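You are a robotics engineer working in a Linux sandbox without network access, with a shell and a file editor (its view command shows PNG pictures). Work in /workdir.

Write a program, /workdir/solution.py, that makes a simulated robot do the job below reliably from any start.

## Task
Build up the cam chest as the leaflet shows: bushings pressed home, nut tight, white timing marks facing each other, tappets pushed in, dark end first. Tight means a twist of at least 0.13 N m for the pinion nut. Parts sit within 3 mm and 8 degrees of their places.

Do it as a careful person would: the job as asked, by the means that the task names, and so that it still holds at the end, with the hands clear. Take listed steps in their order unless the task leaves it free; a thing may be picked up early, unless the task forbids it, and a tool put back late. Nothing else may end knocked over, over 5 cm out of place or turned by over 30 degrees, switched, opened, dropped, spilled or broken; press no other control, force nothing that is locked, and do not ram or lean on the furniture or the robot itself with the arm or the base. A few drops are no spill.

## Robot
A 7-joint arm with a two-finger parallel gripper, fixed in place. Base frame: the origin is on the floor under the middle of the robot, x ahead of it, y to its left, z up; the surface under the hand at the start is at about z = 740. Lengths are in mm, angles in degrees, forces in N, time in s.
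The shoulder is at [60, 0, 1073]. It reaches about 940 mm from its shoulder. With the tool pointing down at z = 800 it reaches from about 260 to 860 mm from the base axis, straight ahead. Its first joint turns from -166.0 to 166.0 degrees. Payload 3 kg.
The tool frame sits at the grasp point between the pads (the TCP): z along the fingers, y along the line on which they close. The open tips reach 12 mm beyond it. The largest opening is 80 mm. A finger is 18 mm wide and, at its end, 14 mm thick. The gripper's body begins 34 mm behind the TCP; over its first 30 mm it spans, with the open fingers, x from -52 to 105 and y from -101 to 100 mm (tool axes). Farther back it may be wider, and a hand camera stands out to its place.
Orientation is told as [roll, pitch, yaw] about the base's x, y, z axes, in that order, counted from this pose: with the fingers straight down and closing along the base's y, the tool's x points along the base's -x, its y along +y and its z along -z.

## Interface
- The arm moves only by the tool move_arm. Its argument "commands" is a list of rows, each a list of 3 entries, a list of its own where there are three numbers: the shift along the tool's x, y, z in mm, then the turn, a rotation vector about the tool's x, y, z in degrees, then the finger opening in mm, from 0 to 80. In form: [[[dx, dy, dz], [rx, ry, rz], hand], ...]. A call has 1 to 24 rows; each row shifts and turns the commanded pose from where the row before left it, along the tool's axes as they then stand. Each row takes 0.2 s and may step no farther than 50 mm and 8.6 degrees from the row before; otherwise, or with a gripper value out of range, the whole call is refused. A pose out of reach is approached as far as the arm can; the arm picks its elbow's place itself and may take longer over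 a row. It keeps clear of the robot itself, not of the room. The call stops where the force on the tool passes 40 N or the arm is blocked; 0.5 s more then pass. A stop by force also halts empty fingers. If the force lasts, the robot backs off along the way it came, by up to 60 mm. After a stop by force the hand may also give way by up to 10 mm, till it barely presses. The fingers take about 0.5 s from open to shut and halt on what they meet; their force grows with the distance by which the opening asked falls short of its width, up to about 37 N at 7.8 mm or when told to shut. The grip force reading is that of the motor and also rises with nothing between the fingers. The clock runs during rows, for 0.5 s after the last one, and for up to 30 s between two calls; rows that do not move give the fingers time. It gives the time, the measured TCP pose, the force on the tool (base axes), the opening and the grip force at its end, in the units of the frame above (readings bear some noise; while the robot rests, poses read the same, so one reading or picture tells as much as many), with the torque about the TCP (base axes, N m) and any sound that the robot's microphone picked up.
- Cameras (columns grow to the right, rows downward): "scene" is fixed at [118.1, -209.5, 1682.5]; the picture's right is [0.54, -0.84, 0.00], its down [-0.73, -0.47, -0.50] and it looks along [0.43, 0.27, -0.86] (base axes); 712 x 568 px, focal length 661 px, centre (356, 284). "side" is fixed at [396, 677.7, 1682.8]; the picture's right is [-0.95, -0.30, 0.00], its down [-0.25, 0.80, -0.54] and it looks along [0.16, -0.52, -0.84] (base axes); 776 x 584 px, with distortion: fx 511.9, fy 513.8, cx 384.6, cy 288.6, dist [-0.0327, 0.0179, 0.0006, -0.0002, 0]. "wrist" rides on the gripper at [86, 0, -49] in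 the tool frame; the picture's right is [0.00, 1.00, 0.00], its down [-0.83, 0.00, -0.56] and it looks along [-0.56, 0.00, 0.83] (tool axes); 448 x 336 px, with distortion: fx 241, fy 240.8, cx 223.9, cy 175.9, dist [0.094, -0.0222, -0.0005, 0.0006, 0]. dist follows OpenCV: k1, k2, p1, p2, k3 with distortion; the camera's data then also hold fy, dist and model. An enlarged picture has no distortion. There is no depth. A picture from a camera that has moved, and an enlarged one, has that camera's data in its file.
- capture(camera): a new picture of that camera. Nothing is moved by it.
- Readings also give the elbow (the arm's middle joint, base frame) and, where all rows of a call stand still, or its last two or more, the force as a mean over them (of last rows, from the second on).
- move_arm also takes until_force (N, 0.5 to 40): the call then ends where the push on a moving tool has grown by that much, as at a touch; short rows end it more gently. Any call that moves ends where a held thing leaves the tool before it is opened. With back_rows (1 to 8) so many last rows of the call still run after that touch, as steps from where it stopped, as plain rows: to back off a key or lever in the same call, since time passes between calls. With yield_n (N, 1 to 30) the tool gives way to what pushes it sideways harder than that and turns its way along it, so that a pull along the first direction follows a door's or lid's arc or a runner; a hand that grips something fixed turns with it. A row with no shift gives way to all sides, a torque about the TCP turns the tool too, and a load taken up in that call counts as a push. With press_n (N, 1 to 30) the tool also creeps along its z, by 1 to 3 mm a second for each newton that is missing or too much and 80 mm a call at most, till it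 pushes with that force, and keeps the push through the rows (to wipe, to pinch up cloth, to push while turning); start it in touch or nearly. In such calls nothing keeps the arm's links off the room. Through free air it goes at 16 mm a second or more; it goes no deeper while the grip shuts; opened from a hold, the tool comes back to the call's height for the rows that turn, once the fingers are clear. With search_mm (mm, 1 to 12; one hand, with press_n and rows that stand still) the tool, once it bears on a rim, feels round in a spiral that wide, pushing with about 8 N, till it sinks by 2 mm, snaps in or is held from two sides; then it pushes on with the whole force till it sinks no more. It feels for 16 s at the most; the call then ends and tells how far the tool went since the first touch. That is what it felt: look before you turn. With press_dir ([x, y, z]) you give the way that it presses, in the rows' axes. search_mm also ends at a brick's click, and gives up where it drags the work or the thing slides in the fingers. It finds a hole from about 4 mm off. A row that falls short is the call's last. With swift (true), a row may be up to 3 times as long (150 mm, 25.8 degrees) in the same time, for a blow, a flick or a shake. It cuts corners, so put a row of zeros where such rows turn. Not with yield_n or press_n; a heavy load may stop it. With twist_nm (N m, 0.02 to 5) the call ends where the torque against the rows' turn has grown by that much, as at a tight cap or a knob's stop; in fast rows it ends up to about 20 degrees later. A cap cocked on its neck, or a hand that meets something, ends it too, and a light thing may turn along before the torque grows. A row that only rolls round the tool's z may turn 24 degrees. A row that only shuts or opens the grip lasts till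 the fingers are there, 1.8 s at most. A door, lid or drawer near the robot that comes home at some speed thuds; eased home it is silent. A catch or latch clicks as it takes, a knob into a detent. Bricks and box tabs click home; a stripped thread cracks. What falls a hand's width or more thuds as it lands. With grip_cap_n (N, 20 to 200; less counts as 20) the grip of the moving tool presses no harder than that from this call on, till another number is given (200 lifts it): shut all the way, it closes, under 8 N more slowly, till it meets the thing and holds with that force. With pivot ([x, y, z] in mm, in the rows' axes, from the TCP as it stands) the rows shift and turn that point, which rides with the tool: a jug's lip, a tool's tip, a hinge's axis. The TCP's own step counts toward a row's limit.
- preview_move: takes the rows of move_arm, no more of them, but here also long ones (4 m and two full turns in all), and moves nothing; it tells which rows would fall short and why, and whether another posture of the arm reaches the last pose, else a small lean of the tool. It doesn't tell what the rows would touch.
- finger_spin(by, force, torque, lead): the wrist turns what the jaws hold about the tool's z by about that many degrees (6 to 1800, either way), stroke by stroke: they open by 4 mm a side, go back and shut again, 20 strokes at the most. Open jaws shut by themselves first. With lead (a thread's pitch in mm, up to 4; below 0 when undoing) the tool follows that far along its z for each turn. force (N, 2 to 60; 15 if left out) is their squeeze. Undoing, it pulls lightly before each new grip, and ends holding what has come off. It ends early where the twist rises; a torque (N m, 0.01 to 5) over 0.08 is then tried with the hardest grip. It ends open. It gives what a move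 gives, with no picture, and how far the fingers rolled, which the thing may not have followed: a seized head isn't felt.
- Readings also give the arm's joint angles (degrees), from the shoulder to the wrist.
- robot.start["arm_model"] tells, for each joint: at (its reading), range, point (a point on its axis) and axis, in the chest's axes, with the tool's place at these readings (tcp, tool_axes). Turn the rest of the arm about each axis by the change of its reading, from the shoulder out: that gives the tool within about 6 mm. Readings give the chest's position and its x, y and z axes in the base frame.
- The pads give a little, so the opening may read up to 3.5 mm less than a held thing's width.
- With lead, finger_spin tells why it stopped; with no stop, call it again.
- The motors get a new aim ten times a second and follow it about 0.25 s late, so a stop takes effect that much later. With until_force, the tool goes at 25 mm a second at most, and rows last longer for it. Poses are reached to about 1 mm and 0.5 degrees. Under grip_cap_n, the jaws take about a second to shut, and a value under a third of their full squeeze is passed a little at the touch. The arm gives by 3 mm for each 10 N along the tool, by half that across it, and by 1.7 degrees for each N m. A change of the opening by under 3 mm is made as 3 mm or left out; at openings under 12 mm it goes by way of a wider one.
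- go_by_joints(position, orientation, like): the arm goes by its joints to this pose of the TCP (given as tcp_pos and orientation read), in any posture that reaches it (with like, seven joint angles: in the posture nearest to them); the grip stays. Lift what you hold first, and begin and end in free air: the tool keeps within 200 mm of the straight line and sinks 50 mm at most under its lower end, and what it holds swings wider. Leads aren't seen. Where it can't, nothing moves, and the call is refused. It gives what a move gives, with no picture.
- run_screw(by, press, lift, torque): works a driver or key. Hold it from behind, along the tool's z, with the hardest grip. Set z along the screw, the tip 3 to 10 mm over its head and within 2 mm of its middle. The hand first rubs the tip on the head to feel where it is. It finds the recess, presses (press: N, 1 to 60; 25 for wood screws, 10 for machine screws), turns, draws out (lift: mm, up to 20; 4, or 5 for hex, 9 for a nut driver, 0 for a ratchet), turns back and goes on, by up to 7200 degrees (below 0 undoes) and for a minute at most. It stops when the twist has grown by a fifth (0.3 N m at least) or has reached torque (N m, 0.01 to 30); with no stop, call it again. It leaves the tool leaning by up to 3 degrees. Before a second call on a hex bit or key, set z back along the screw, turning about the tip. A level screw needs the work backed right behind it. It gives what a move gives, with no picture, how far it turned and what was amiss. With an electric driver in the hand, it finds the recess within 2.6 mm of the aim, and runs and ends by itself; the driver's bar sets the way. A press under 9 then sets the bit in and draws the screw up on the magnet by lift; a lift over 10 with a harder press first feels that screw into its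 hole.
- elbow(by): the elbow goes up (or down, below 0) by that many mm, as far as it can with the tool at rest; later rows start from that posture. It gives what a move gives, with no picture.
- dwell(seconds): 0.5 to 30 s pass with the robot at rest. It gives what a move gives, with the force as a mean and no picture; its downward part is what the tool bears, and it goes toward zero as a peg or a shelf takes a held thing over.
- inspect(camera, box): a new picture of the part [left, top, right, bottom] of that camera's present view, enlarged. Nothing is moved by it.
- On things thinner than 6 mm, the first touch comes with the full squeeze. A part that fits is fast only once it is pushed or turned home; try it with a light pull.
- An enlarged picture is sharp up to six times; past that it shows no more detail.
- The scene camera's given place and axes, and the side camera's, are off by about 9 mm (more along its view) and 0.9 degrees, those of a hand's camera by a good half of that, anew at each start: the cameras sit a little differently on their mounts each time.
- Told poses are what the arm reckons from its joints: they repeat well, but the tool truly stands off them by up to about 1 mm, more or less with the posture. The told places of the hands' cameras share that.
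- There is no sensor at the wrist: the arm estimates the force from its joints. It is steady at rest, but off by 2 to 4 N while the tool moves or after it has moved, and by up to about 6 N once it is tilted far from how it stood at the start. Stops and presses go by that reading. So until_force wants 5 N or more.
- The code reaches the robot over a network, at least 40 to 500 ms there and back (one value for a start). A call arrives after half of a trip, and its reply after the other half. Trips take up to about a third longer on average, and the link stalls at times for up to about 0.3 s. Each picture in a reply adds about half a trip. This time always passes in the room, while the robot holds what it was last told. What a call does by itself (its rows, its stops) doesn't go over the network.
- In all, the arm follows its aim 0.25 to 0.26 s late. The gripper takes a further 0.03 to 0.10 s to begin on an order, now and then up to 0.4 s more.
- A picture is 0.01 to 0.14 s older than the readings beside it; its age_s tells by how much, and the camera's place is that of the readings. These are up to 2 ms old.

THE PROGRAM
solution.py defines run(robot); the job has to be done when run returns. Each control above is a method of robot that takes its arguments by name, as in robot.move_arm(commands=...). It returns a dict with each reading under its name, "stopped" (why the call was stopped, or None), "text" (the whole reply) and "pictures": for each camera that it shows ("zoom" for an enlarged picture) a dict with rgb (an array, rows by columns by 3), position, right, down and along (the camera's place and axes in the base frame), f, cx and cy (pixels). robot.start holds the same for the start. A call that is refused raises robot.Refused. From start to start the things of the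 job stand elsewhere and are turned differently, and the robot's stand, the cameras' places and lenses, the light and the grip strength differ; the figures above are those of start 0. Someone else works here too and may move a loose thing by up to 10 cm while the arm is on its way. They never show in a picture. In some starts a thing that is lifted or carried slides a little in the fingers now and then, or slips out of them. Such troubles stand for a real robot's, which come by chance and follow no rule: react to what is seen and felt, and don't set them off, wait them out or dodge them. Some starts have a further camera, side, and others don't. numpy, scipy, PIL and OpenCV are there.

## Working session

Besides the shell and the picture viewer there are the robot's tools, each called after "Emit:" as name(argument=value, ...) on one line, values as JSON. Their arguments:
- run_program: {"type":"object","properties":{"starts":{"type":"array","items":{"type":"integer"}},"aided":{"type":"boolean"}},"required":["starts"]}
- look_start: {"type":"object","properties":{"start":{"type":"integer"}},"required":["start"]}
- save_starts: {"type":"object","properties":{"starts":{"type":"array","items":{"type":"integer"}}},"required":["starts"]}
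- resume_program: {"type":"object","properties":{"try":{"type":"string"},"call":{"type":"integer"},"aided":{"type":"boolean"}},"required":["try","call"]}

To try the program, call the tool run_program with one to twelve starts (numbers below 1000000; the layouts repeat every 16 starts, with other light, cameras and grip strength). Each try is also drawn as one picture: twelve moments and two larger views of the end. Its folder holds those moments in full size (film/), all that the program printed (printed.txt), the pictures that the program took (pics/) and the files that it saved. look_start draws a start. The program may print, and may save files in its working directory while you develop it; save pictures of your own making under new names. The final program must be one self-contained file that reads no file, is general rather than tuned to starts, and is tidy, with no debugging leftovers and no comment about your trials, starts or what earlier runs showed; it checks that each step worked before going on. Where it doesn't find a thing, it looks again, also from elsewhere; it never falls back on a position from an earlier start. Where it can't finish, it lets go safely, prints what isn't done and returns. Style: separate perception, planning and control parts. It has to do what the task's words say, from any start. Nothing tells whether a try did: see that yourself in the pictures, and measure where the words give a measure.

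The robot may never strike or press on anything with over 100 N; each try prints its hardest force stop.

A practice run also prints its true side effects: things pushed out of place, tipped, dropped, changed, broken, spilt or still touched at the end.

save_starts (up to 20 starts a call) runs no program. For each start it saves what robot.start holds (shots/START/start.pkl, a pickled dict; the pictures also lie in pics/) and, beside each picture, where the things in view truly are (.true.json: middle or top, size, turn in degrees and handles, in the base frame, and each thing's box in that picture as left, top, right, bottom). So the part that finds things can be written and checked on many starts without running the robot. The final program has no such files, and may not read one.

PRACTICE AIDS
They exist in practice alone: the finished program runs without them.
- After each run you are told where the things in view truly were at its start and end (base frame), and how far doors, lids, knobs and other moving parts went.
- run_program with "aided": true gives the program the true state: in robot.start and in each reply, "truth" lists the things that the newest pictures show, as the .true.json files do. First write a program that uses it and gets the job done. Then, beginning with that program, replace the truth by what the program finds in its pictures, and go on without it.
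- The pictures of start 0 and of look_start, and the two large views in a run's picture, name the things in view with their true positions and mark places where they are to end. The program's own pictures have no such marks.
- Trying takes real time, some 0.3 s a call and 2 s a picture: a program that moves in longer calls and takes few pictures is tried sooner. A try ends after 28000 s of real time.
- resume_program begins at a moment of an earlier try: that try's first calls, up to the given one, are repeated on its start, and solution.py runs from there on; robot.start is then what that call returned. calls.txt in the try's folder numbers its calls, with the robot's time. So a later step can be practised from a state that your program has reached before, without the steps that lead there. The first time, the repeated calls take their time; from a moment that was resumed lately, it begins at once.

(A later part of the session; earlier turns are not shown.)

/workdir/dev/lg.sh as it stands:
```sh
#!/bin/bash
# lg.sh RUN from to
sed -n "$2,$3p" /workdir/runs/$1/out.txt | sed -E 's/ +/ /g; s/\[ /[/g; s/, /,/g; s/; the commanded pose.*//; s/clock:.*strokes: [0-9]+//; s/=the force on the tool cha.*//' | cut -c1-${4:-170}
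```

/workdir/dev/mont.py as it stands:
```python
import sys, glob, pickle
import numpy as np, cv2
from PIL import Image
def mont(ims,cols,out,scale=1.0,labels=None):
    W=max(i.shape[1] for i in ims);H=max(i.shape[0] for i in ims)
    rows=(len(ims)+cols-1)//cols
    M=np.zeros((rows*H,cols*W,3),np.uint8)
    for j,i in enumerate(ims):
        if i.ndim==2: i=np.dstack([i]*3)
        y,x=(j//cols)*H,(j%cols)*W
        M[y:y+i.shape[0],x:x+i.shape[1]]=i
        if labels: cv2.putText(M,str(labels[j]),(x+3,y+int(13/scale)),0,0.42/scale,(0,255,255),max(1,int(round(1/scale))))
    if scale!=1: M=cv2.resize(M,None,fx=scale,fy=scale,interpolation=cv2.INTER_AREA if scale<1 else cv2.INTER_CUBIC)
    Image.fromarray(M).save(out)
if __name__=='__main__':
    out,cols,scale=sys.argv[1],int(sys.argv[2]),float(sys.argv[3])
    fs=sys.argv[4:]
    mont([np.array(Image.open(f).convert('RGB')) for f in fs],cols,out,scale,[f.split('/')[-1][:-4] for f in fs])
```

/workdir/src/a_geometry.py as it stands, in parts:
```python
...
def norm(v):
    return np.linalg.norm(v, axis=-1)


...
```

View /workdir/runs/013_start9/film.png

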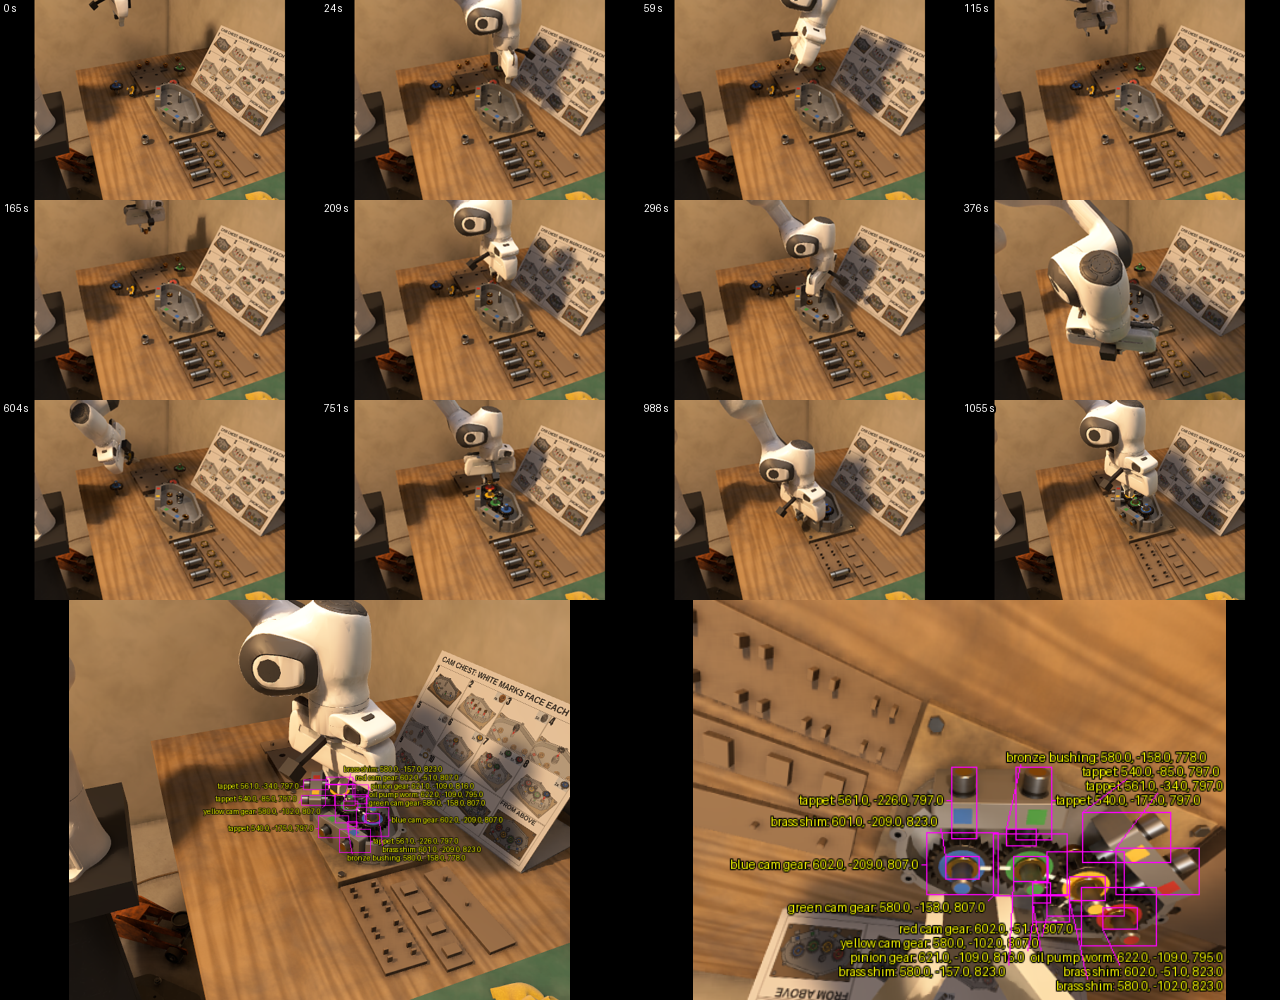

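```bash
cd /workdir; dev/lg.sh 013_start0 140 243 150 | grep -v "look_round\|back_out\|pick/set_opening.* 0\.[0-9] $"
```

```text
 #202 309s put_down [389.1 460.7 830.5] e [0.3 0.1 -0.1] F [1.0,-0.1,-2.4] op 15.7 37.2 
 #203 314s put_down/feel [7] [389. 460.9 806.7] e [0.2 0.3 0.1] F [0.4,0.0,0.6] op 15.7 37.4 
 #204 315s put_down/release/set_opening [389. 460.9 806.8] e [0.2 0.2 0.1] F [0.0,0.2,3.0] op 23.7 0.0 
 #205 317s put_down/release [388.8 460.4 831.1] e [-0. -0.3 0.4] F [0.8,0.5,1.3] op 23.7 0.2 
 #206 318s put_down/rise [388.3 460.7 940.6] e [-0.5 0. 0.3] F [0.2,-0.7,-1.3] op 23.7 0.0 
 stock [104] 3 0s gree(-189,390,36 t0 0.64) | doubt
 plan bush(234,395,10 t0 0.66) 2s ('bushing','picktilt 40','lean 40','bite 6.0',('stage',array([-190.,-110.,0.]),0))
 #214 341s pick/travel [794. 456.4 940.8] e [-0.2 0. 0.5] F [1.3,1.5,0.5] op 79.6 0.0 
 refit bushing [107] d [0.14 -0.13 -0.03] [-0. 0. -0.] sup 0.78
 #217 345s pick [794.7 456.2 783.1] e [0.5 -0.2 0.4] F [1.6,-1.0,0.1] op 33.1 0.0 
 refit bushing [108] d [0.08 -0.18 -0.28] [0. -0. 0.] sup 0.85
 refit bushing [107,108] d [0.06 -0.18 -0.31] [-0. 0. -0.] sup 0.82
 #219 348s pick/feel [7] [809.9 465. 761. ] e [-0.2 0.2 0.1] F [1.7,-0.2,2.2] op 33.1 0.0 
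 #220 350s pick/set_opening [809.9 465. 761. ] e [-0.2 0.2 0. ] F [1.8,-0.2,2.2] op 25.0 37.3 
 #221 351s pick [809.9 465. 782.4] e [-0.1 0.1 -0.6] F [2.7,-0.2,-0.1] op 0.0 28.0 stopped in row 4=the held thing left the tool
blue bushing: the arm was stopped: stopped in row 4: the held thing left the tool
 stock [109] 3 0s bush(234,396,10 t0 0.70) | doubt
 plan bush(234,396,10 t0 0.70) 2s ('bushing','picktilt 40','lean 40','bite 4.0',('stage',array([-190.,-110.,0.]),0))
 #233 370s pick/travel [793.1 457.2 940.8] e [0.8 -0.6 0.5] F [1.4,-0.7,0.2] op 80.0 0.1 
 refit bushing [112] d [0.13 -0.18 0. ] [0. -0. -0.] sup 0.77
 #236 374s pick [791.4 458.1 783. ] e [-0.9 0.3 -0.5] F [1.7,0.7,2.9] op 32.5 0.1 
 refit bushing [113] d [-0.26 -0.21 0. ] [0. -0. 0.] sup 0.88
 refit bushing [112,113] d [-0.15 -0.22 0. ] [0. -0. -0.] sup 0.80
 #238 377s pick/feel [7] [808.4 465.7 761.8] e [-0. 0.4 -0.2] F [0.1,-0.3,1.8] op 32.5 0.1 
 #239 378s pick/set_opening [808.3 465.7 761.8] e [-0.1 0.3 -0.2] F [0.5,0.0,2.0] op 25.0 37.2 
 #240 380s pick [808. 465.7 783.9] e [-0.4 0.3 -0. ] F [0.5,-0.1,0.5] op 25.0 37.0 
 #241 381s pick/rise [807.3 465.8 863.5] e [-1. 0.3 -76.8] F [2.0,-0.3,1.0] op 0.0 24.7 stopped in row 4=the held thing left the tool
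blue bushing: the arm was stopped: stopped in row 4: the held thing left the tool
 stock [114] 3 0s bush(233,397,10 t0 0.71) | doubt
 plan bush(233,397,10 t0 0.71) 2s ('bushing','picktilt 40','lean 40','bite 4.0',('stage',array([-190.,-110.,0.]),0))
 #253 399s pick/travel [791.8 458.8 940.6] e [-0. -0.5 0.3] F [0.8,-0.1,0.5] op 79.6 0.1 
 refit bushing [117] d [0.09 -0.02 0. ] [0. -0. -0.] sup 0.76
 #256 403s pick [792.2 459.9 783.7] e [0.4 0.6 0.2] F [1.1,-0.5,0.8] op 33.1 0.2 
 refit bushing [118] d [-0.03 -0.23 0. ] [0. 0. 0.] sup 0.89
 refit bushing [117,118] d [-0.03 -0.15 0. ] [0. 0. -0.] sup 0.81
 #258 406s pick/feel [7] [808.3 466.9 761.7] e [0.1 0.3 -0.3] F [0.6,-0.8,1.1] op 33.1 0.1 
 #259 407s pick/set_opening [808.4 467. 762.2] e [0.2 0.3 0.2] F [1.0,-0.7,1.5] op 24.1 36.8 
 #260 408s pick [808.5 466.8 783.4] e [0.2 0. -0.6] F [3.1,-0.3,-0.6] op 24.1 36.9 
 #261 410s pick/rise [807.8 465.9 939. ] e [-0.5 -0.9 -1.3] F [1.8,-1.2,0.5] op 24.1 37.6 
 inhand bushing 119 at [-0.4 -0.1 7.8] d [-0. -0.1 -0.1] [-0. 0.5 -0.1] sup 0.89 | free [-0.5 -0.1 0.2] [-0. 0.4 -0.2] 0.91 10
 #263 417s put_down/carry/travel [392.5 -43.2 940.7] e [-0.2 0.2 0.4] F [0.5,-0.7,1.2] op 24.1 36.8 
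 inhand bushing 120 at [-0.4 -0.1 7.8] d [-0. -0. -0.] [-0. 0. -0.1] sup 0.84 | free [-0.4 -0. 0.2] [-0. -0.1 -0.1] 0.84 10
 #265 419s put_down [393.1 -43.8 786.8] e [0.4 -0.4 0.1] F [-0.5,0.0,0.3] op 24.1 36.6 
 #266 424s put_down/feel [7] [392.8 -42.2 762.8] e [0.1 1.2 0.1] F [-0.9,-1.4,0.3] op 24.1 37.6 
 #267 426s put_down/release/set_opening [392.8 -42.1 762.7] e [0.1 1. -0. ] F [-1.1,-1.0,0.7] op 33.1 0.1 
 #268 427s put_down/release [399.9 -55.6 781.4] e [-0.4 0.4 0.1] F [-1.9,1.4,-0.5] op 33.1 0.0 
 #269 429s put_down/rise [399.4 -56.3 940.5] e [-0.8 -0.4 0.2] F [0.1,-1.6,0.5] op 33.1 0.1 
 stock [121] 3 0s bush(-189,-109,9 t0 0.70) | doubt
 plan bush(-189,-109,9 t0 0.70) 1s ('bushing','picktilt 0','lean 0','bite 4.0','final')
 #277 450s pick/travel [390.9 -38.5 940.4] e [0.2 0. 0.1] F [-0.6,0.4,-1.5] op 80.0 0.1 
 refit bushing [124] d [-0.16 -0.12 0. ] [-0. 0. 0.] sup 0.85
 #280 454s pick [390.7 -38.3 791.6] e [0. 0.2 -0.3] F [-0.7,1.0,0.5] op 33.1 0.1 
 refit bushing [125] d [-0.07 0.43 0. ] [0. -0. 0.] sup 0.62
 refit bushing [124,125] d [-0.15 0.13 0. ] [0. 0. 0.] sup 0.71
 #282 457s pick/feel [7] [390.7 -38.5 764.2] e [0.2 -0.1 0.3] F [-0.9,-1.1,1.5] op 33.1 0.1 
 #283 458s pick/set_opening [390.7 -38.6 764.4] e [0.1 -0.2 0.4] F [-0.8,-1.4,0.7] op 25.0 36.7 
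 #284 459s pick [390.6 -38.5 785.7] e [-0. -0. -0.4] F [1.2,-1.1,-0.8] op 25.0 37.0 
 #285 461s pick/rise [390.1 -38.5 940.1] e [-0.5 -0. -0.2] F [0.0,0.0,-2.1] op 25.0 37.4 
 inhand bushing 126 at [0.1 -0. 8.5] d [-0.1 -0. -0. ] [-0.1 0.4 0. ] sup 0.68 | free [-1.1 0. 0.6] [-0.1 0.1 0. ] 0.72 10
 #287 464s slide_in/offer/carry/travel [601.5 -7.8 940.6] e [-0. 0.4 0.3] F [0.0,-1.3,-0.1] op 0.0 27.9 heard=thud 
blue bushing: the arm was stopped: the held thing left the tool
 stock [127] 3 2s | doubt bush(-30,-185,12 t73 0.25) bush(-30,-171,12 t77 0.21)
 stock [130] 3 2s bush(-20,-175,12 t75 0.58) | doubt
 plan None 3s None
Stopped,as no bushing can be reached. Not done: blue bushing,worm,pinion,nut,yellow cam gear,red cam gear,green cam gear,blue cam gear,red shim,yellow
```

```bash
cd /workdir && dev/lg.sh 013_start5 176 246 150 | grep -v "look_round\|pick/set_opening.* 0\.[0-9] $"; echo; dev/lg.sh 013_start11 224 244 150 | grep -v "look_round\|back_out"
```

```text
 HOME True worm [111] [0.07 0.08 -0.2 ] [-0.3 0.2 0. ] 0.74
STEP pinion cpu 72
 plan pini(100,-308,12 t0 0.45) 0s ('pinion','picktilt 0','lean 0','bite 3.3','final')
 #236 364s pick/travel [680.5 -438.8 939.9] e [-0.2 -0.3 -0. ] F [0.1,1.5,0.9] op 32.5 0.0 
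 refit pinion [112] d [-0.01 -0.17 -0.03] [-0. -0. 0.1] sup 0.66
 #239 368s pick [681.1 -438.5 789.4] e [0.4 -0. 0. ] F [-0.4,1.0,-0.5] op 38.5 0.1 
 refit pinion [113] d [-0.32 -0.28 -0.05] [-0. -0. -0.4] sup 0.63
 refit pinion [112,113] d [-0.07 -0.27 0.07] [0. 0. 0.1] sup 0.64
 #241 371s pick/feel [7] [681. -438.4 761.7] e [0.4 0.3 0.3] F [0.8,1.8,0.9] op 38.5 0.0 
 #242 372s pick/set_opening [681. -438.4 761.8] e [0.3 0.3 0.3] F [0.6,2.0,0.9] op 30.5 29.2 
 #243 374s pick [680.5 -438.3 783.7] e [-0.3 0.3 0.1] F [-0.3,1.3,-1.0] op 30.5 28.8 
 #244 375s pick/rise [680.8 -438.5 882.8] e [0.1 0. -57.1] F [0.7,0.4,0.5] op 0.0 22.8 stopped in row 4=the held thing left the tool
pinion: the arm was stopped: stopped in row 4: the held thing left the tool
 #245 376s back_out [681.1 -438.4 883. ] e [0.3 0.1 0.2] F [0.5,0.6,0.0] op 0.0 22.7 
 #246 377s back_out/set_opening [681.1 -438.5 883. ] e [0.2 -0. 0.2] F [0.5,0.5,0.0] op 6.0 0.1 
 #247 379s back_out [680.6 -438.5 907. ] e [-0.3 -0. 0.1] F [-0.7,1.4,0.7] op 6.0 0.0 
 #248 380s back_out/rise [680.1 -438.1 939.7] e [-0.7 0.4 -0.2] F [0.0,1.9,0.2] op 6.0 0.1 
 stock [114] 3 1s pini(101,-307,12 t0 0.48) | doubt
 plan pini(101,-307,12 t0 0.48) 0s ('pinion','picktilt 0','lean 0','bite 3.3','final')
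 #256 406s pick/travel [681.3 -437.7 940.2] e [-0.2 -0.1 0.3] F [0.4,2.4,1.0] op 80.0 0.1 
 refit pinion [117] d [-0.29 0.51 -0.02] [-0. 0. 0.2] sup 0.66
 #259 409s pick [681.8 -437.8 789.7] e [0.3 -0.2 0.6] F [0.9,0.4,1.1] op 38.5 0.0 
 refit pinion [118] d [-0.25 0.32 -0.02] [-0. -0. -0.2] sup 0.63
 refit pinion [117,118] d [-0.33 0.47 -0.14] [-0. -0. 0.2] sup 0.65
 #261 412s pick/feel [7] [680.7 -437.1 761.2] e [-0.5 -0. 0.2] F [0.5,1.6,0.1] op 38.5 0.0 
 #262 413s pick/set_opening [680.7 -437.1 761.2] e [-0.4 -0. 0.2] F [0.5,1.3,-0.2] op 30.5 29.3 
 #263 415s pick [680.4 -436.9 782.9] e [-0.6 0.2 -0.2] F [0.2,1.3,0.3] op 30.5 28.8 
 #264 417s pick/rise [680.4 -437.1 938.8] e [-0.4 -0.1 -1.1] F [-0.2,1.2,0.7] op 30.5 29.2 
 inhand pinion 119 at [0.4 -0.1 8.6] d [-0. -0.1 -0.3] [-0. -0.1 0.2] sup 0.46 | free [-1.3 -0.1 0.4] [-0. -0.6 0.1] 0.47 10
 #266 424s slide_in/offer/carry/travel [622.2 -109.6 940.6] e [0.2 0.1 0.7] F [0.5,2.0,-0.2] op 30.5 29.1 
 #267 426s slide_in/offer [621.9 -109.1 876.7] e [-0.1 0.6 0.1] F [-0.6,1.6,0.8] op 30.5 29.0 
 inhand pinion 120 at [-0.2 -0.1 11.2] d [-0.6 0. 2.5] [0. 44.6 -0. ] sup 0.31 | free [-0.6 0. 2.5] [0. 44.6 -0. ] 0.50 94
 #269 428s slide_in/offer/rise [621.6 -109.5 940.4] e [-0.4 0.1 0.5] F [-0.1,1.4,-0.6] op 30.5 29.3 
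pinion: the pinion sits badly in the fingers
 #270 429s back_out [621.7 -109.4 940. ] e [-0.2 0.2 -0. ] F [-0.2,1.4,-0.6] op 30.5 28.9 
 #271 431s back_out [621.7 -110.2 963.9] e [-0.1 -0.7 -0.1] F [-0.6,1.7,-0.8] op 30.5 29.0 
 #272 432s back_out/rise [621.7 -110.1 963.7] e [-0.1 -0.4 -0.3] F [-0.6,1.6,-0.7] op 30.5 29.1 
While backing out,there is no clear way to the next pose
 #273 432s back_out [621.7 -110.1 963.8] e [-0.1 -0.3 -0.1] F [-0.6,1.7,-0.7] op 30.5 28.7 
 #274 434s back_out [622.3 -109.8 988.1] e [0.5 0.1 0.2] F [0.7,0.8,-0.3] op 30.5 28.8 
 #275 435s back_out/rise [622.3 -109.8 987.9] e [0.4 0.1 -0. ] F [0.8,0.8,-0.3] op 30.5 28.9 
While backing out,there is no clear way to the next pose
 #276 436s back_out [622.3 -109.8 987.9] e [0.3 0. -0. ] F [0.7,0.8,-0.3] op 30.5 28.7 
 #277 441s back_out/feel [7] [621.8 -109.4 915.5] e [-0.3 0.4 -0.7] F [0.0,2.2,1.3] op 30.5 28.6 
 #278 447s back_out/feel [7] [622.2 -109.4 844.2] e [0.1 0.4 -0.3] F [-0.6,1.9,0.4] op 30.5 28.8 
 #279 449s back_out/feel [7] [621.9 -109.7 826.4] e [-0.2 0.1 53.6] F [-0.5,1.6,2.5] op 30.5 28.6 stopped in row 8
 #280 450s back_out/release/set_opening [621.9 -109.8 826.4] e [-0.2 0. 0. ] F [-0.1,1.4,1.7] op 38.5 0.0 
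 #281 452s back_out/release [622.1 -109.8 850.5] e [0.1 -0. 0.1] F [-0.6,0.9,0.0] op 38.5 0.1 
 #282 453s back_out [622.2 -109.8 874.5] e [0.2 -0. 0.1] F [0.6,0.8,-0.4] op 38.5 0.0 
 #283 455s back_out/rise [622.1 -110. 939.6] e [0. -0.2 -0.3] F [-0.2,1.1,0.5] op 38.5 0.1 
 stock [121] 3 0s | doubt pini(102,160,5 t175 0.38)
 stock [124] 3 3s | doubt pini(101,138,26 t175 0.27) pini(119,145,4 t178 0.26) pini(39,203,27 t176 0.23) pini(39,203,27 t177 0.22)
 stock [127] 12 6s pini(102,-139,5 t180 0.48) | doubt
 plan None 2s None
Stopped,as no pinion can be reached. Not done: pinion,nut,yellow cam gear,red cam gear,green cam gear,blue cam gear,red shim,yellow shim,green shim,bl

 HOME True worm [125] [-0.01 -0.01 -0.42] [-0. -0. -0.] 0.85
STEP pinion cpu 86
 plan pini(248,-374,5 t0 0.56) 2s ('pinion','picktilt 35','lean 35','bite 2.0',('stage',array([-190.,410.,0.]),0))
 #284 448s pick/travel [812.1 -361. 939.6] e [0.1 0.2 -0.2] F [2.0,1.0,0.8] op 33.1 0.1 
 #285 450s pick/set_opening [812.1 -361. 939.6] e [0.1 0.2 -0.2] F [2.0,1.1,0.8] op 38.2 0.0 
 refit pinion [126] d [-0.21 -0. -0.02] [0. -0. 0.2] sup 0.76
 #287 452s pick [812.1 -360.8 779.8] e [0.1 0.4 0.5] F [1.3,-1.0,1.0] op 38.2 0.1 
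 refit pinion [127] d [0.27 -2.84 0.02] [0. 0. -0.1] sup 0.03
pinion: the pinion isn't where it was
 stock [128] 3 0s pini(305,-395,5 t0 0.52) | doubt
 plan None 0s None
Stopped,as no pinion can be reached. Not done: pinion,nut,yellow cam gear,red cam gear,green cam gear,blue cam gear,red shim,yellow shim,green shim,bl
```

```bash
cd /workdir
for r in runs/013_start* runs/011_start*; do grep -n inhand $r/out.txt | python3 -c "
import sys,re
import numpy as np
for l in sys.stdin:
    b=re.findall(r'\[([^\]]*)\]',l); d=np.array(b[1].split(),float); a=np.array(b[2].split(),float)
    if np.linalg.norm(d)>1.6 or np.linalg.norm(a)>3 or float(l.split('sup ')[1][:4])<.4: print('$(basename $r)',re.sub(' +',' ',l.strip()))
"; done | cut -c1-170
```

```text
013_start0 67: inhand bushing 85 at [-2.4 -0. 9.4] d [-2.4 -0. 1.5] [-0. -2.1 -0. ] sup 0.41 | free [-2.4 -0. 1.5] [-0. -2.1 -0. ] 0.45 10
013_start0 117: inhand bushing 98 at [ 0.1 -0. 7.9] d [0. 0. 0.] [0. 0. 0.] sup 0.00 | free [-6.7 -0. -9. ] [-0. 29.2 0. ] 0.24 94
013_start11 67: inhand bushing 85 at [-0. 0. 7.7] d [-0. -0. 0.1] [-0. 0.2 0. ] sup 0.39 | free [-1.8 -0. 1.1] [-0. -0.5 0. ] 0.44 10
013_start11 93: inhand bushing 91 at [-0.1 -0. 7.5] d [0. 0. 0.] [-0. -0. -0.] sup 0.00 | free [ -1. 0. -10.1] [-0. 30.9 0.1] 0.16 94
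013_start15 67: inhand bushing 85 at [-2.4 -0. 9.4] d [-2.5 -0. 1.4] [ 0. -3. 0.] sup 0.55 | free [-2.5 -0. 1.4] [ 0. -3. 0.] 0.59 10
013_start15 121: inhand bushing 98 at [0.5 0. 7.3] d [0. 0. 0.] [ 0. 0. -0.] sup 0.00 | free [-0. 0. -9.] [ 0. 15. -0.] 0.06 94
013_start15 250: inhand bushing 134 at [-7. 0. 5.4] d [-6.9 0. -2.8] [-0. 0.3 -0. ] sup 0.00 | free [-6.9 0. -2.8] [-0. 0.3 -0. ] 0.42 94
013_start15 258: inhand bushing 135 at [-1.8 0. 9.2] d [ 5.2 -0. 3.8] [ 0. -0.7 0. ] sup 0.23 | free [ 5.2 -0. 3.8] [ 0. -0.7 0. ] 0.68 10
013_start15 286: inhand bushing 143 at [0. 0. 7.9] d [0. 0. 0.] [0. 0. 0.] sup 0.00 | free [0. 0. 0.] [ 0. -0. -0.] 0.00 94
013_start2 67: inhand bushing 85 at [-2.6 0.1 9.2] d [-2.2 0. 1.5] [-0. -2.2 0. ] sup 0.41 | free [-2.2 0. 1.5] [-0. -2.2 0. ] 0.45 10
013_start2 143: inhand bushing 104 at [-2. 0. -2.6] d [ -1.2 -0. -10.2] [-0. 31.3 0.1] sup 0.00 | free [ -1.2 -0. -10.2] [-0. 31.3 0.1] 0.38 94
013_start2 151: inhand bushing 105 at [-1.9 0. 8.5] d [ 0. 0. 11.] [ -0. -31.6 -0. ] sup 0.16 | free [ 0. 0. 11.] [ -0. -31.6 -0. ] 0.71 94
013_start2 179: inhand bushing 113 at [-0.3 0. 5.7] d [ 0.2 0. -2.8] [-0. 14.6 0. ] sup 0.00 | free [ 0.2 0. -2.8] [-0. 14.6 0. ] 0.72 94
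013_start2 187: inhand bushing 114 at [-0.9 0.1 12.2] d [-0.6 0. 6.5] [ -0. -13.3 -0. ] sup 0.18 | free [-0.6 0. 6.5] [ -0. -13.3 -0. ] 0.61 10
013_start2 212: inhand bushing 121 at [-1.7 0. 11.7] d [-1.8 0. 4.3] [-0. -0.5 -0. ] sup 0.54 | free [-1.8 0. 4.3] [-0. -0.5 -0. ] 0.75 10
013_start2 428: inhand red cam gear 166 at [0.1 0. 6.3] d [-0.1 0. 4. ] [ 0.1 -0.7 -0.8] sup 0.13 | free [-0.1 0. 4. ] [ 0.1 -0.7 -0.8] 0.64 10
013_start5 93: inhand bushing 91 at [-0.9 -0.1 8. ] d [0. 0. 0.] [-0. -0. -0.] sup 0.00 | free [ 7. 0. -9.] [ 0. -45. 0.] 0.07 94
013_start5 114: inhand bushing 95 at [-1.2 -0.1 3.9] d [-1.9 -0.1 0.3] [ 0. -0. 0.] sup 0.50 | free [-1.9 -0.1 0.3] [ 0. -0. 0.] 0.65 10
013_start5 144: inhand bushing 104 at [-0.5 -0.1 8.7] d [0. 0. 0.] [-0. -0. -0.] sup 0.00 | free [ 6.7 0. -9.9] [-0. 45.1 0. ] 0.33 94
013_start5 213: inhand pinion 120 at [-0.2 -0.1 11.2] d [-0.6 0. 2.5] [ 0. 44.6 -0. ] sup 0.31 | free [-0.6 0. 2.5] [ 0. 44.6 -0. ] 0.50 94
013_start9 116: inhand bushing 96 at [ 0.2 0.1 10.1] d [-0.1 0. 1.7] [-0. -0.1 0. ] sup 0.70 | free [-1.2 0.1 2.6] [-0.1 -0.4 -0. ] 0.76 10
013_start9 187: inhand nut 113 at [-2. 0. 18.] d [0.2 0. 8.7] [ 0. -1.4 -0.1] sup 0.26 | free [0.2 0. 8.7] [ 0. -1.4 -0.1] 0.47 94
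011_start1 41: inhand bushing 79 at [-0.4 0.1 7.7] d [0. 0. 0.] [ 0. -0. 0.] sup 0.00 | free [ 0.3 0. -8.8] [ 0. 29.6 -0. ] 0.19 94
011_start1 93: inhand bushing 91 at [-0.5 0.1 8.2] d [0. 0. 0.] [-0. -0. -0.] sup 0.00 | free [ 6.2 0. -10. ] [-0. 45.9 0.1] 0.27 94
011_start1 123: inhand bushing 97 at [-0.4 0.1 8.3] d [0. 0. 0.] [ 0. -0. -0.] sup 0.00 | free [ 0.1 0. -2.9] [ -0. -29.9 -0. ] 0.30 94
011_start1 341: inhand shim 150 at [-0.3 0. 10.6] d [0. 0. 1.2] [ 0. -4.3 0. ] sup 0.35 | free [0.4 0. 1.9] [ 0. 0.7 -0. ] 0.77 10
011_start1 344: inhand shim 151 at [-0.4 0. 11.5] d [-0. 0. 0.9] [0. 4.6 0. ] sup 0.74 | free [0.4 0. 0.7] [ 0. 5.2 -0. ] 0.74 10
011_start12 67: inhand bushing 85 at [-3.1 -0. 10.8] d [-2.8 0. 2.1] [ 0. -1.4 0. ] sup 0.53 | free [-2.8 0. 2.1] [ 0. -1.4 0. ] 0.61 10
011_start12 187: inhand nut 113 at [-4.9 -0. 12.1] d [ 0. -0. 2.7] [ 0. -0.3 0. ] sup 0.81 | free [-1.1 -0. 3.5] [ 0. -0.4 0. ] 0.83 10
011_start12 329: inhand shim 150 at [-0. -0. 11.6] d [ 0. -0. 1.7] [ 0. 0.1 -0. ] sup 0.74 | free [ 0.1 -0. 1.6] [ 0. 0.1 -0. ] 0.74 10
011_start3 45: inhand bushing 82 at [-1.5 -0. 9.3] d [-1.9 0. 1.3] [ 0. -2.6 0. ] sup 0.53 | free [-1.9 0. 1.3] [ 0. -2.6 0. ] 0.55 10
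011_start3 73: inhand bushing 88 at [-2.1 -0. 9.6] d [-2. 0. 1.4] [-0. -2.5 -0. ] sup 0.52 | free [-2. 0. 1.4] [-0. -2.5 -0. ] 0.54 10
```

```bash
cd /workdir && dev/lg.sh 013_start15 128 256 150 | grep  "plan\|stock\|refit.*sup 0\.[0-4]\|^blue\|thud\|pick/set_opening.* [23][0-9]\.[0-9] $"; echo; dev/lg.sh 013_start2 335 372 150 | grep  "plan\|stock\|refit.*sup 0\.[0-4]\|^yel\|thud\|pick/set_opening.* [23][0-9]\.[0-9] $"; dev/lg.sh 013_start2 584 625 140 | grep -v refit
```

```text
 plan bush(130,422,9 t0 0.41) 1s ('bushing','picktilt 0','lean 0','bite 4.0','final')
 refit bushing [100] d [1.05 -0.55 0. ] [-0. 0. 0.] sup 0.38
 refit bushing [101] d [-1.49 0.34 0. ] [0. 0. 0.] sup 0.28
blue bushing: the bushing isn't where it was
 stock [102] 3 1s bush(130,422,9 t180 0.59) | doubt
 plan bush(130,422,9 t180 0.59) 6s ('bushing','picktilt 24','lean 155','bite 0.5',('stage',array([-198.,295.,18.]),78))
 #215 272s pick/set_opening [709.8 393. 756.1] e [-0.3 -0.3 -0.3] F [-1.2,1.1,1.1] op 23.8 34.6 
 stock [109] 3 1s bush(-198,289,12 t74 0.54) | doubt
 plan bush(-198,289,12 t74 0.54) 3s ('bushing','picktilt 14','lean 60','bite 9.0',('stage',array([-192.,291.,2.]),0))
 #239 321s pick/set_opening [387.4 256.7 756.3] e [0.3 -0.1 -0.2] F [1.3,-1.4,2.1] op 24.8 35.2 
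 #243 327s put_down/carry/travel [388.6 260.6 940.3] e [-0.1 -0.5 0.3] F [-0.8,-1.3,1.6] op 0.0 27.3 heard=thud 
blue bushing: the arm was stopped: the held thing left the tool
 stock [115] 3 1s bush(-211,318,12 t74 0.52) | doubt
 plan bush(-211,318,12 t74 0.52) 3s ('bushing','picktilt 24','lean -50','bite 9.0',('stage',array([-188.,287.,4.]),0))
 #261 360s pick/set_opening [374.2 293.1 756. ] e [0.5 0.2 -0.3] F [1.2,-0.4,1.8] op 24.9 35.3 
 stock [122] 3 0s bush(-188,288,10 t0 0.65) | doubt
 plan bush(-188,288,10 t0 0.65) 1s ('bushing','picktilt 0','lean 0','bite 4.0','final')
 refit bushing [126] d [-0.44 1.83 -0. ] [-0. -0. 0.] sup 0.05
blue bushing: the bushing isn't where it was
 stock [127] 3 0s bush(-120,226,10 t0 0.62) | doubt
 plan bush(-120,226,10 t0 0.62) 1s ('bushing','picktilt 0','lean 0','bite 4.0','final')
 #301 434s pick/set_opening [458.9 196.7 763.8] e [-0. 0. 0.1] F [1.2,-0.8,0.8] op 24.1 34.7 
blue bushing: the bushing sits badly in the fingers

 plan yell(-249,209,36 t0 0.70) 1s ('yellow cam gear','picktilt 0','lean 0','bite 9.5','final')
 #396 751s slide_in/offer/carry/travel [396.6 257.4 946. ] e [-183.3 160. 5.9] F [-2.3,0.6,0.8] op 0.0 29.9 heard=thud 
yellow cam gear: the arm was stopped: the held thing left the tool
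 stock [153] 3 1s yell(-186,169,24 t59 0.59) | doubt
 plan yell(-186,169,24 t59 0.59) 0s ('yellow cam gear','picktilt 59','lean 0','bite 9.5','final')
 #609 1055s pick/feel [7] [432.1 -99.1 769.5] e [0. 0.2 -0. ] F [-0.9,1.0,1.3] op 26.7 0.1 
 #610 1056s pick/set_opening [431.9 -99.1 769. ] e [-0.2 0.1 -0.5] F [-1.2,0.3,0.9] op 18.1 41.7 
 #611 1057s pick [432.2 -98.8 791.1] e [0.2 0.4 -0.3] F [-1.7,0.5,-1.7] op 18.1 41.9 
 #612 1059s pick/rise [431.4 -99.5 941.1] e [-0.7 -0.4 1. ] F [-1.5,1.5,-1.4] op 18.1 42.0 
 inhand tappet 206 at [-0.2 0. 1.3] d [-0. 0. -0.4] [-0. -0.2 0.1] sup 0.70 | free [-1.5 0. 0. ] [-0. -1.2 0.1] 0.74 10
 #614 1061s slide_in/offer/carry/travel [508.4 188.1 940.1] e [0.5 0.4 -0. ] F [-0.5,0.7,-2.0] op 18.1 42.3 
 #615 1063s slide_in/offer [507.9 187.4 822.9] e [0. -0.3 0.1] F [-0.7,1.6,-0.4] op 18.1 41.8 
 inhand tappet 207 at [-0.3 -0. 1.3] d [-0. -0. 0.] [-0. -0.1 -0.1] sup 0.74 | free [-1.7 0. 0.5] [0. -1.2 -0. ] 0.81 10
 #617 1065s slide_in/offer/feel [10] [507.8 187.4 798.2] e [-0.1 -0.3 0.4] F [-0.5,1.6,0.6] op 18.1 42.4 
 #618 1068s slide_in/ease_in/feel [7] [520.9 182.2 798.2] e [-12.8 5.3 0.4] F [-0.4,0.3,-0.9] op 18.1 42.3 stopped in row 15
 #619 1069s slide_in/ease_in [519. 183. 797.3] e [-0.1 -0. -0.5] F [-0.1,1.0,-1.6] op 18.1 41.8 
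 #620 1071s slide_in/ease_in/feel [7] [520.8 182.6 797.9] e [-12.9 5.7 0.1] F [-1.2,1.6,-1.3] op 18.1 41.9 stopped in row 5
 #621 1072s slide_in/ease_in [518.7 182.9 798.2] e [-0.2 -0.3 0.4] F [-0.2,2.0,-1.7] op 18.1 41.5 
 #622 1073s slide_in/ease_in/feel [7] [523.1 181.7 798. ] e [-10.7 4.7 0.2] F [-0.6,3.0,-0.1] op 18.1 41.9 stopped in row 5
 #623 1074s slide_in/ease_in [520.6 182.7 797.8] e [-0.5 0.6 0. ] F [-1.4,2.4,-0.7] op 18.1 42.3 
 #624 1077s slide_in/ease_in/feel [7] [533.7 176.8 798.2] e [0. -0.1 0.4] F [-1.1,3.9,0.7] op 18.1 42.3 
 inhand tappet 208 at [-0.3 0. 1.4] d [-0. 0. 0.] [-0. -0.9 0. ] sup 0.72 | free [-1.3 0. 0.4] [-0. -1.7 0.1] 0.76 10
 #626 1078s release/set_opening [533.5 176.7 797.1] e [-0.2 -0.1 -0.8] F [-0.3,1.7,0.8] op 26.0 0.1 
 #627 1080s release [533.4 175.5 821.7] e [0.2 0.3 0.1] F [-0.4,0.8,-2.5] op 26.0 0.1 
 #628 1081s push_tappet [489.8 194.3 825.9] e [-0.3 -0.7 -0.5] F [-0.1,0.4,-0.1] op 26.0 0.0 
 #629 1082s push_tappet/set_opening [489.9 194.5 825.9] e [-0.1 -0.4 -0.4] F [-0.2,0.5,-0.2] op 0.0 32.3 
 #630 1084s push_tappet/feel [7] [490.4 194.5 801.9] e [0.3 -0.5 -0.5] F [-0.3,0.8,0.0] op 0.0 32.5 
 #631 1089s push_tappet/feel [8] [522.7 181.6 802.3] e [-0.6 0.4 -0.1] F [-4.2,3.8,0.3] op 0.0 33.1 
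 #632 1090s push_tappet/feel [8] [522.9 181.9 802.2] e [-3.2 1.8 -0.2] F [-10.2,5.3,1.6] op 0.0 32.2 
 #633 1091s push_tappet/feel [8] [522.9 181.8 802.2] e [-3.2 1.7 -0.2] F [-12.1,6.5,2.5] op 0.0 32.6 
 #634 1092s push_tappet [522.2 181.6 802.2] e [2.4 -1.2 -0.2] F [-1.0,2.2,-0.4] op 0.0 32.2 
 #635 1094s rise [520.9 181.2 940.6] e [0.5 -1.3 0.5] F [-2.0,1.3,-1.4] op 0.0 32.9 
 HOME False tappet [209] [0.01 0.03 0.74] [-0.1 0. 0. ] 0.32
 #637 1095s sees_home/look_round/set_opening [521.1 181.3 940.6] e [0.6 -0.9 0.4] F [-2.0,1.2,-1.2] op 79.9 0.1 
 #638 1100s sees_home/look_round/travel [582.9 170.3 954.4] e [0.1 -0. -0. ] F [-1.5,0.5,-0.7] op 79.9 0.0 
 #640 1106s sees_home/look_round/travel [486.7 213.6 955. ] e [0.2 0.2 0.6] F [0.6,-0.2,-0.6] op 79.9 0.0 
 #642 1110s sees_home/look_round/travel [520.4 124.7 954.6] e [0.2 -0.3 0.2] F [-2.0,2.2,1.0] op 79.9 0.0 
 HOME True tappet [210,211,212] [-0.03 0.04 -1.98] [-0.1 -0.1 -0. ] 0.52
STEP yellow tappet cpu 93
 plan tapp(-151,-215,26 t89 0.49) 0s ('tappet','picktilt 0','lean 90','bite 9.7','final')
 #644 1113s pick/travel [424. -145.2 940. ] e [-0.2 -0.4 -0.1] F [0.0,3.0,0.3] op 79.9 0.0 
 #645 1114s pick/set_opening [424.2 -145. 940. ] e [0. -0.1 -0.1] F [0.0,2.9,0.3] op 26.5 0.1 
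 #647 1116s pick [424.8 -145.2 797.7] e [0.6 -0.4 0.3] F [-0.7,1.4,0.1] op 26.5 0.1 
```

```bash
cd /workdir/runs && python3 ../dev/mont.py /tmp/v.png 4 0.58 013_start5/ov/119_hand.jpg 013_start5/ov/120_hand.jpg 013_start9/ov/113_hand.jpg 013_start2/ov/166_hand.jpg 013_start2/ov/085_hand.jpg 013_start2/ov/121_hand.jpg 013_start2/ov/113_hand.jpg 013_start2/ov/209_home.jpg; grep -A8 "inhand nut 113" 013_start9/out.txt | sed -E 's/ +/ /g' | cut -c1-140; grep -h "inhand" 013_start2/out.txt | sed -E 's/ +/ /g' | grep "bushing 1[012]\|gear 16[5-8]" | cut -c1-140
```

```text
 inhand nut 113 at [-2. 0. 18.] d [0.2 0. 8.7] [ 0. -1.4 -0.1] sup 0.26 | free [0.2 0. 8.7] [ 0. -1.4 -0.1] 0.47 94
 #241 376s put_down/carry/travel [ 388.7 -461.8 940.5] e [0.2 0.5 0.5] F [-0.4, -1.3, -0.5] op 15.8 35.8 
 inhand nut 114 at [-2. 0. 17.7] d [ 0. 0. -0.2] [ 0. -2.5 -0.2] sup 0.51 | free [ 0.1 0. -0.3] [ 0. -2.4 -0.2] 0.50 10
 #243 378s put_down [ 388.3 -463.3 787.8] e [ 0.2 -0.4 0.3] F [-2.5, -1.1, 0.9] op 15.8 35.6 
 #244 383s put_down/feel [7] [ 388. -463.6 762.8] e [-0.1 -0.7 -0.7] F [-1.8, 0.4, 1.6] op 15.8 36.7 
 #245 384s put_down/release/set_opening [ 388. -463.6 762.8] e [-0.1 -0.5 -0.5] F [-2.1, 0.2, 1.5] op 24.8 0.0 
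 #246 386s put_down/release [ 384.3 -470.2 785.3] e [ 0.1 -0.2 -0.6] F [-1.4, 0.4, -0.7] op 24.8 0.1 
 #247 388s put_down/rise [ 383.5 -469.9 939.6] e [-0.7 0.1 -0.4] F [-1.1, -0.3, 0.4] op 24.8 0.0 
 #248 389s search/look_round/set_opening [ 383.2 -470. 940. ] e [-0.9 -0. 0.1] F [-1.2, -0.5, 0.4] op 80.0 0.1 
 inhand bushing 102 at [-0.6 0. 7.6] d [-0.1 0. 0.2] [-0. 0.3 0. ] sup 0.58 | free [-1.3 0. 0.9] [-0. -0.2 -0. ] 0.65 10
 inhand bushing 103 at [-0.7 0. 7.7] d [-0.1 0. 0. ] [ 0. 0. -0.] sup 0.69 | free [-1.3 0. 0.8] [-0. -0.4 0. ] 0.79 10
 inhand bushing 104 at [-2. 0. -2.6] d [ -1.2 -0. -10.2] [-0. 31.3 0.1] sup 0.00 | free [ -1.2 -0. -10.2] [-0. 31.3 0.1] 0.38 94
 inhand bushing 105 at [-1.9 0. 8.5] d [ 0. 0. 11.] [ -0. -31.6 -0. ] sup 0.16 | free [ 0. 0. 11.] [ -0. -31.6 -0. ] 0.71 94
 inhand bushing 111 at [-0.4 0. 8.5] d [-0.1 0. 0.3] [-0. 0.2 0. ] sup 0.56 | free [-1.1 0. 1. ] [-0. -0.2 -0. ] 0.62 10
 inhand bushing 112 at [-0.5 0. 8.5] d [-0.1 0. 0. ] [-0. -0. 0.] sup 0.71 | free [-1.1 0. 0.7] [-0. -0.4 -0. ] 0.79 10
 inhand bushing 113 at [-0.3 0. 5.7] d [ 0.2 0. -2.8] [-0. 14.6 0. ] sup 0.00 | free [ 0.2 0. -2.8] [-0. 14.6 0. ] 0.72 94
 inhand bushing 114 at [-0.9 0.1 12.2] d [-0.6 0. 6.5] [ -0. -13.3 -0. ] sup 0.18 | free [-0.6 0. 6.5] [ -0. -13.3 -0. ] 0.61 10
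 inhand bushing 120 at [0.1 0. 7.4] d [-0.1 0. -0.1] [ 0. 0.4 -0. ] sup 0.55 | free [-1.5 0. 0.8] [ 0. -0.1 -0. ] 0.65 10
 inhand bushing 121 at [-1.7 0. 11.7] d [-1.8 0. 4.3] [-0. -0.5 -0. ] sup 0.54 | free [-1.8 0. 4.3] [-0. -0.5 -0. ] 0.75 10
 inhand bushing 122 at [-1.7 0. 11.7] d [-0. 0. 0.] [ 0. 0. -0.] sup 0.76 | free [-0.1 0. 0.1] [0. 0. 0.] 0.76 10
 inhand bushing 123 at [-1.7 0. 11.6] d [-0. -0. -0.1] [ 0. 0.2 -0. ] sup 0.90 | free [-0.3 0. 0.1] [-0. 0.2 0. ] 0.90 10
 inhand red cam gear 165 at [0.2 0. 2.3] d [-0.1 0. 0.1] [-0.1 0. 0.2] sup 0.70 | free [-0.9 0. 0.7] [-0.1 0.4 0.2] 0.72 10
 inhand red cam gear 166 at [0.1 0. 6.3] d [-0.1 0. 4. ] [ 0.1 -0.7 -0.8] sup 0.13 | free [-0.1 0. 4. ] [ 0.1 -0.7 -0.8] 0.64 10
```

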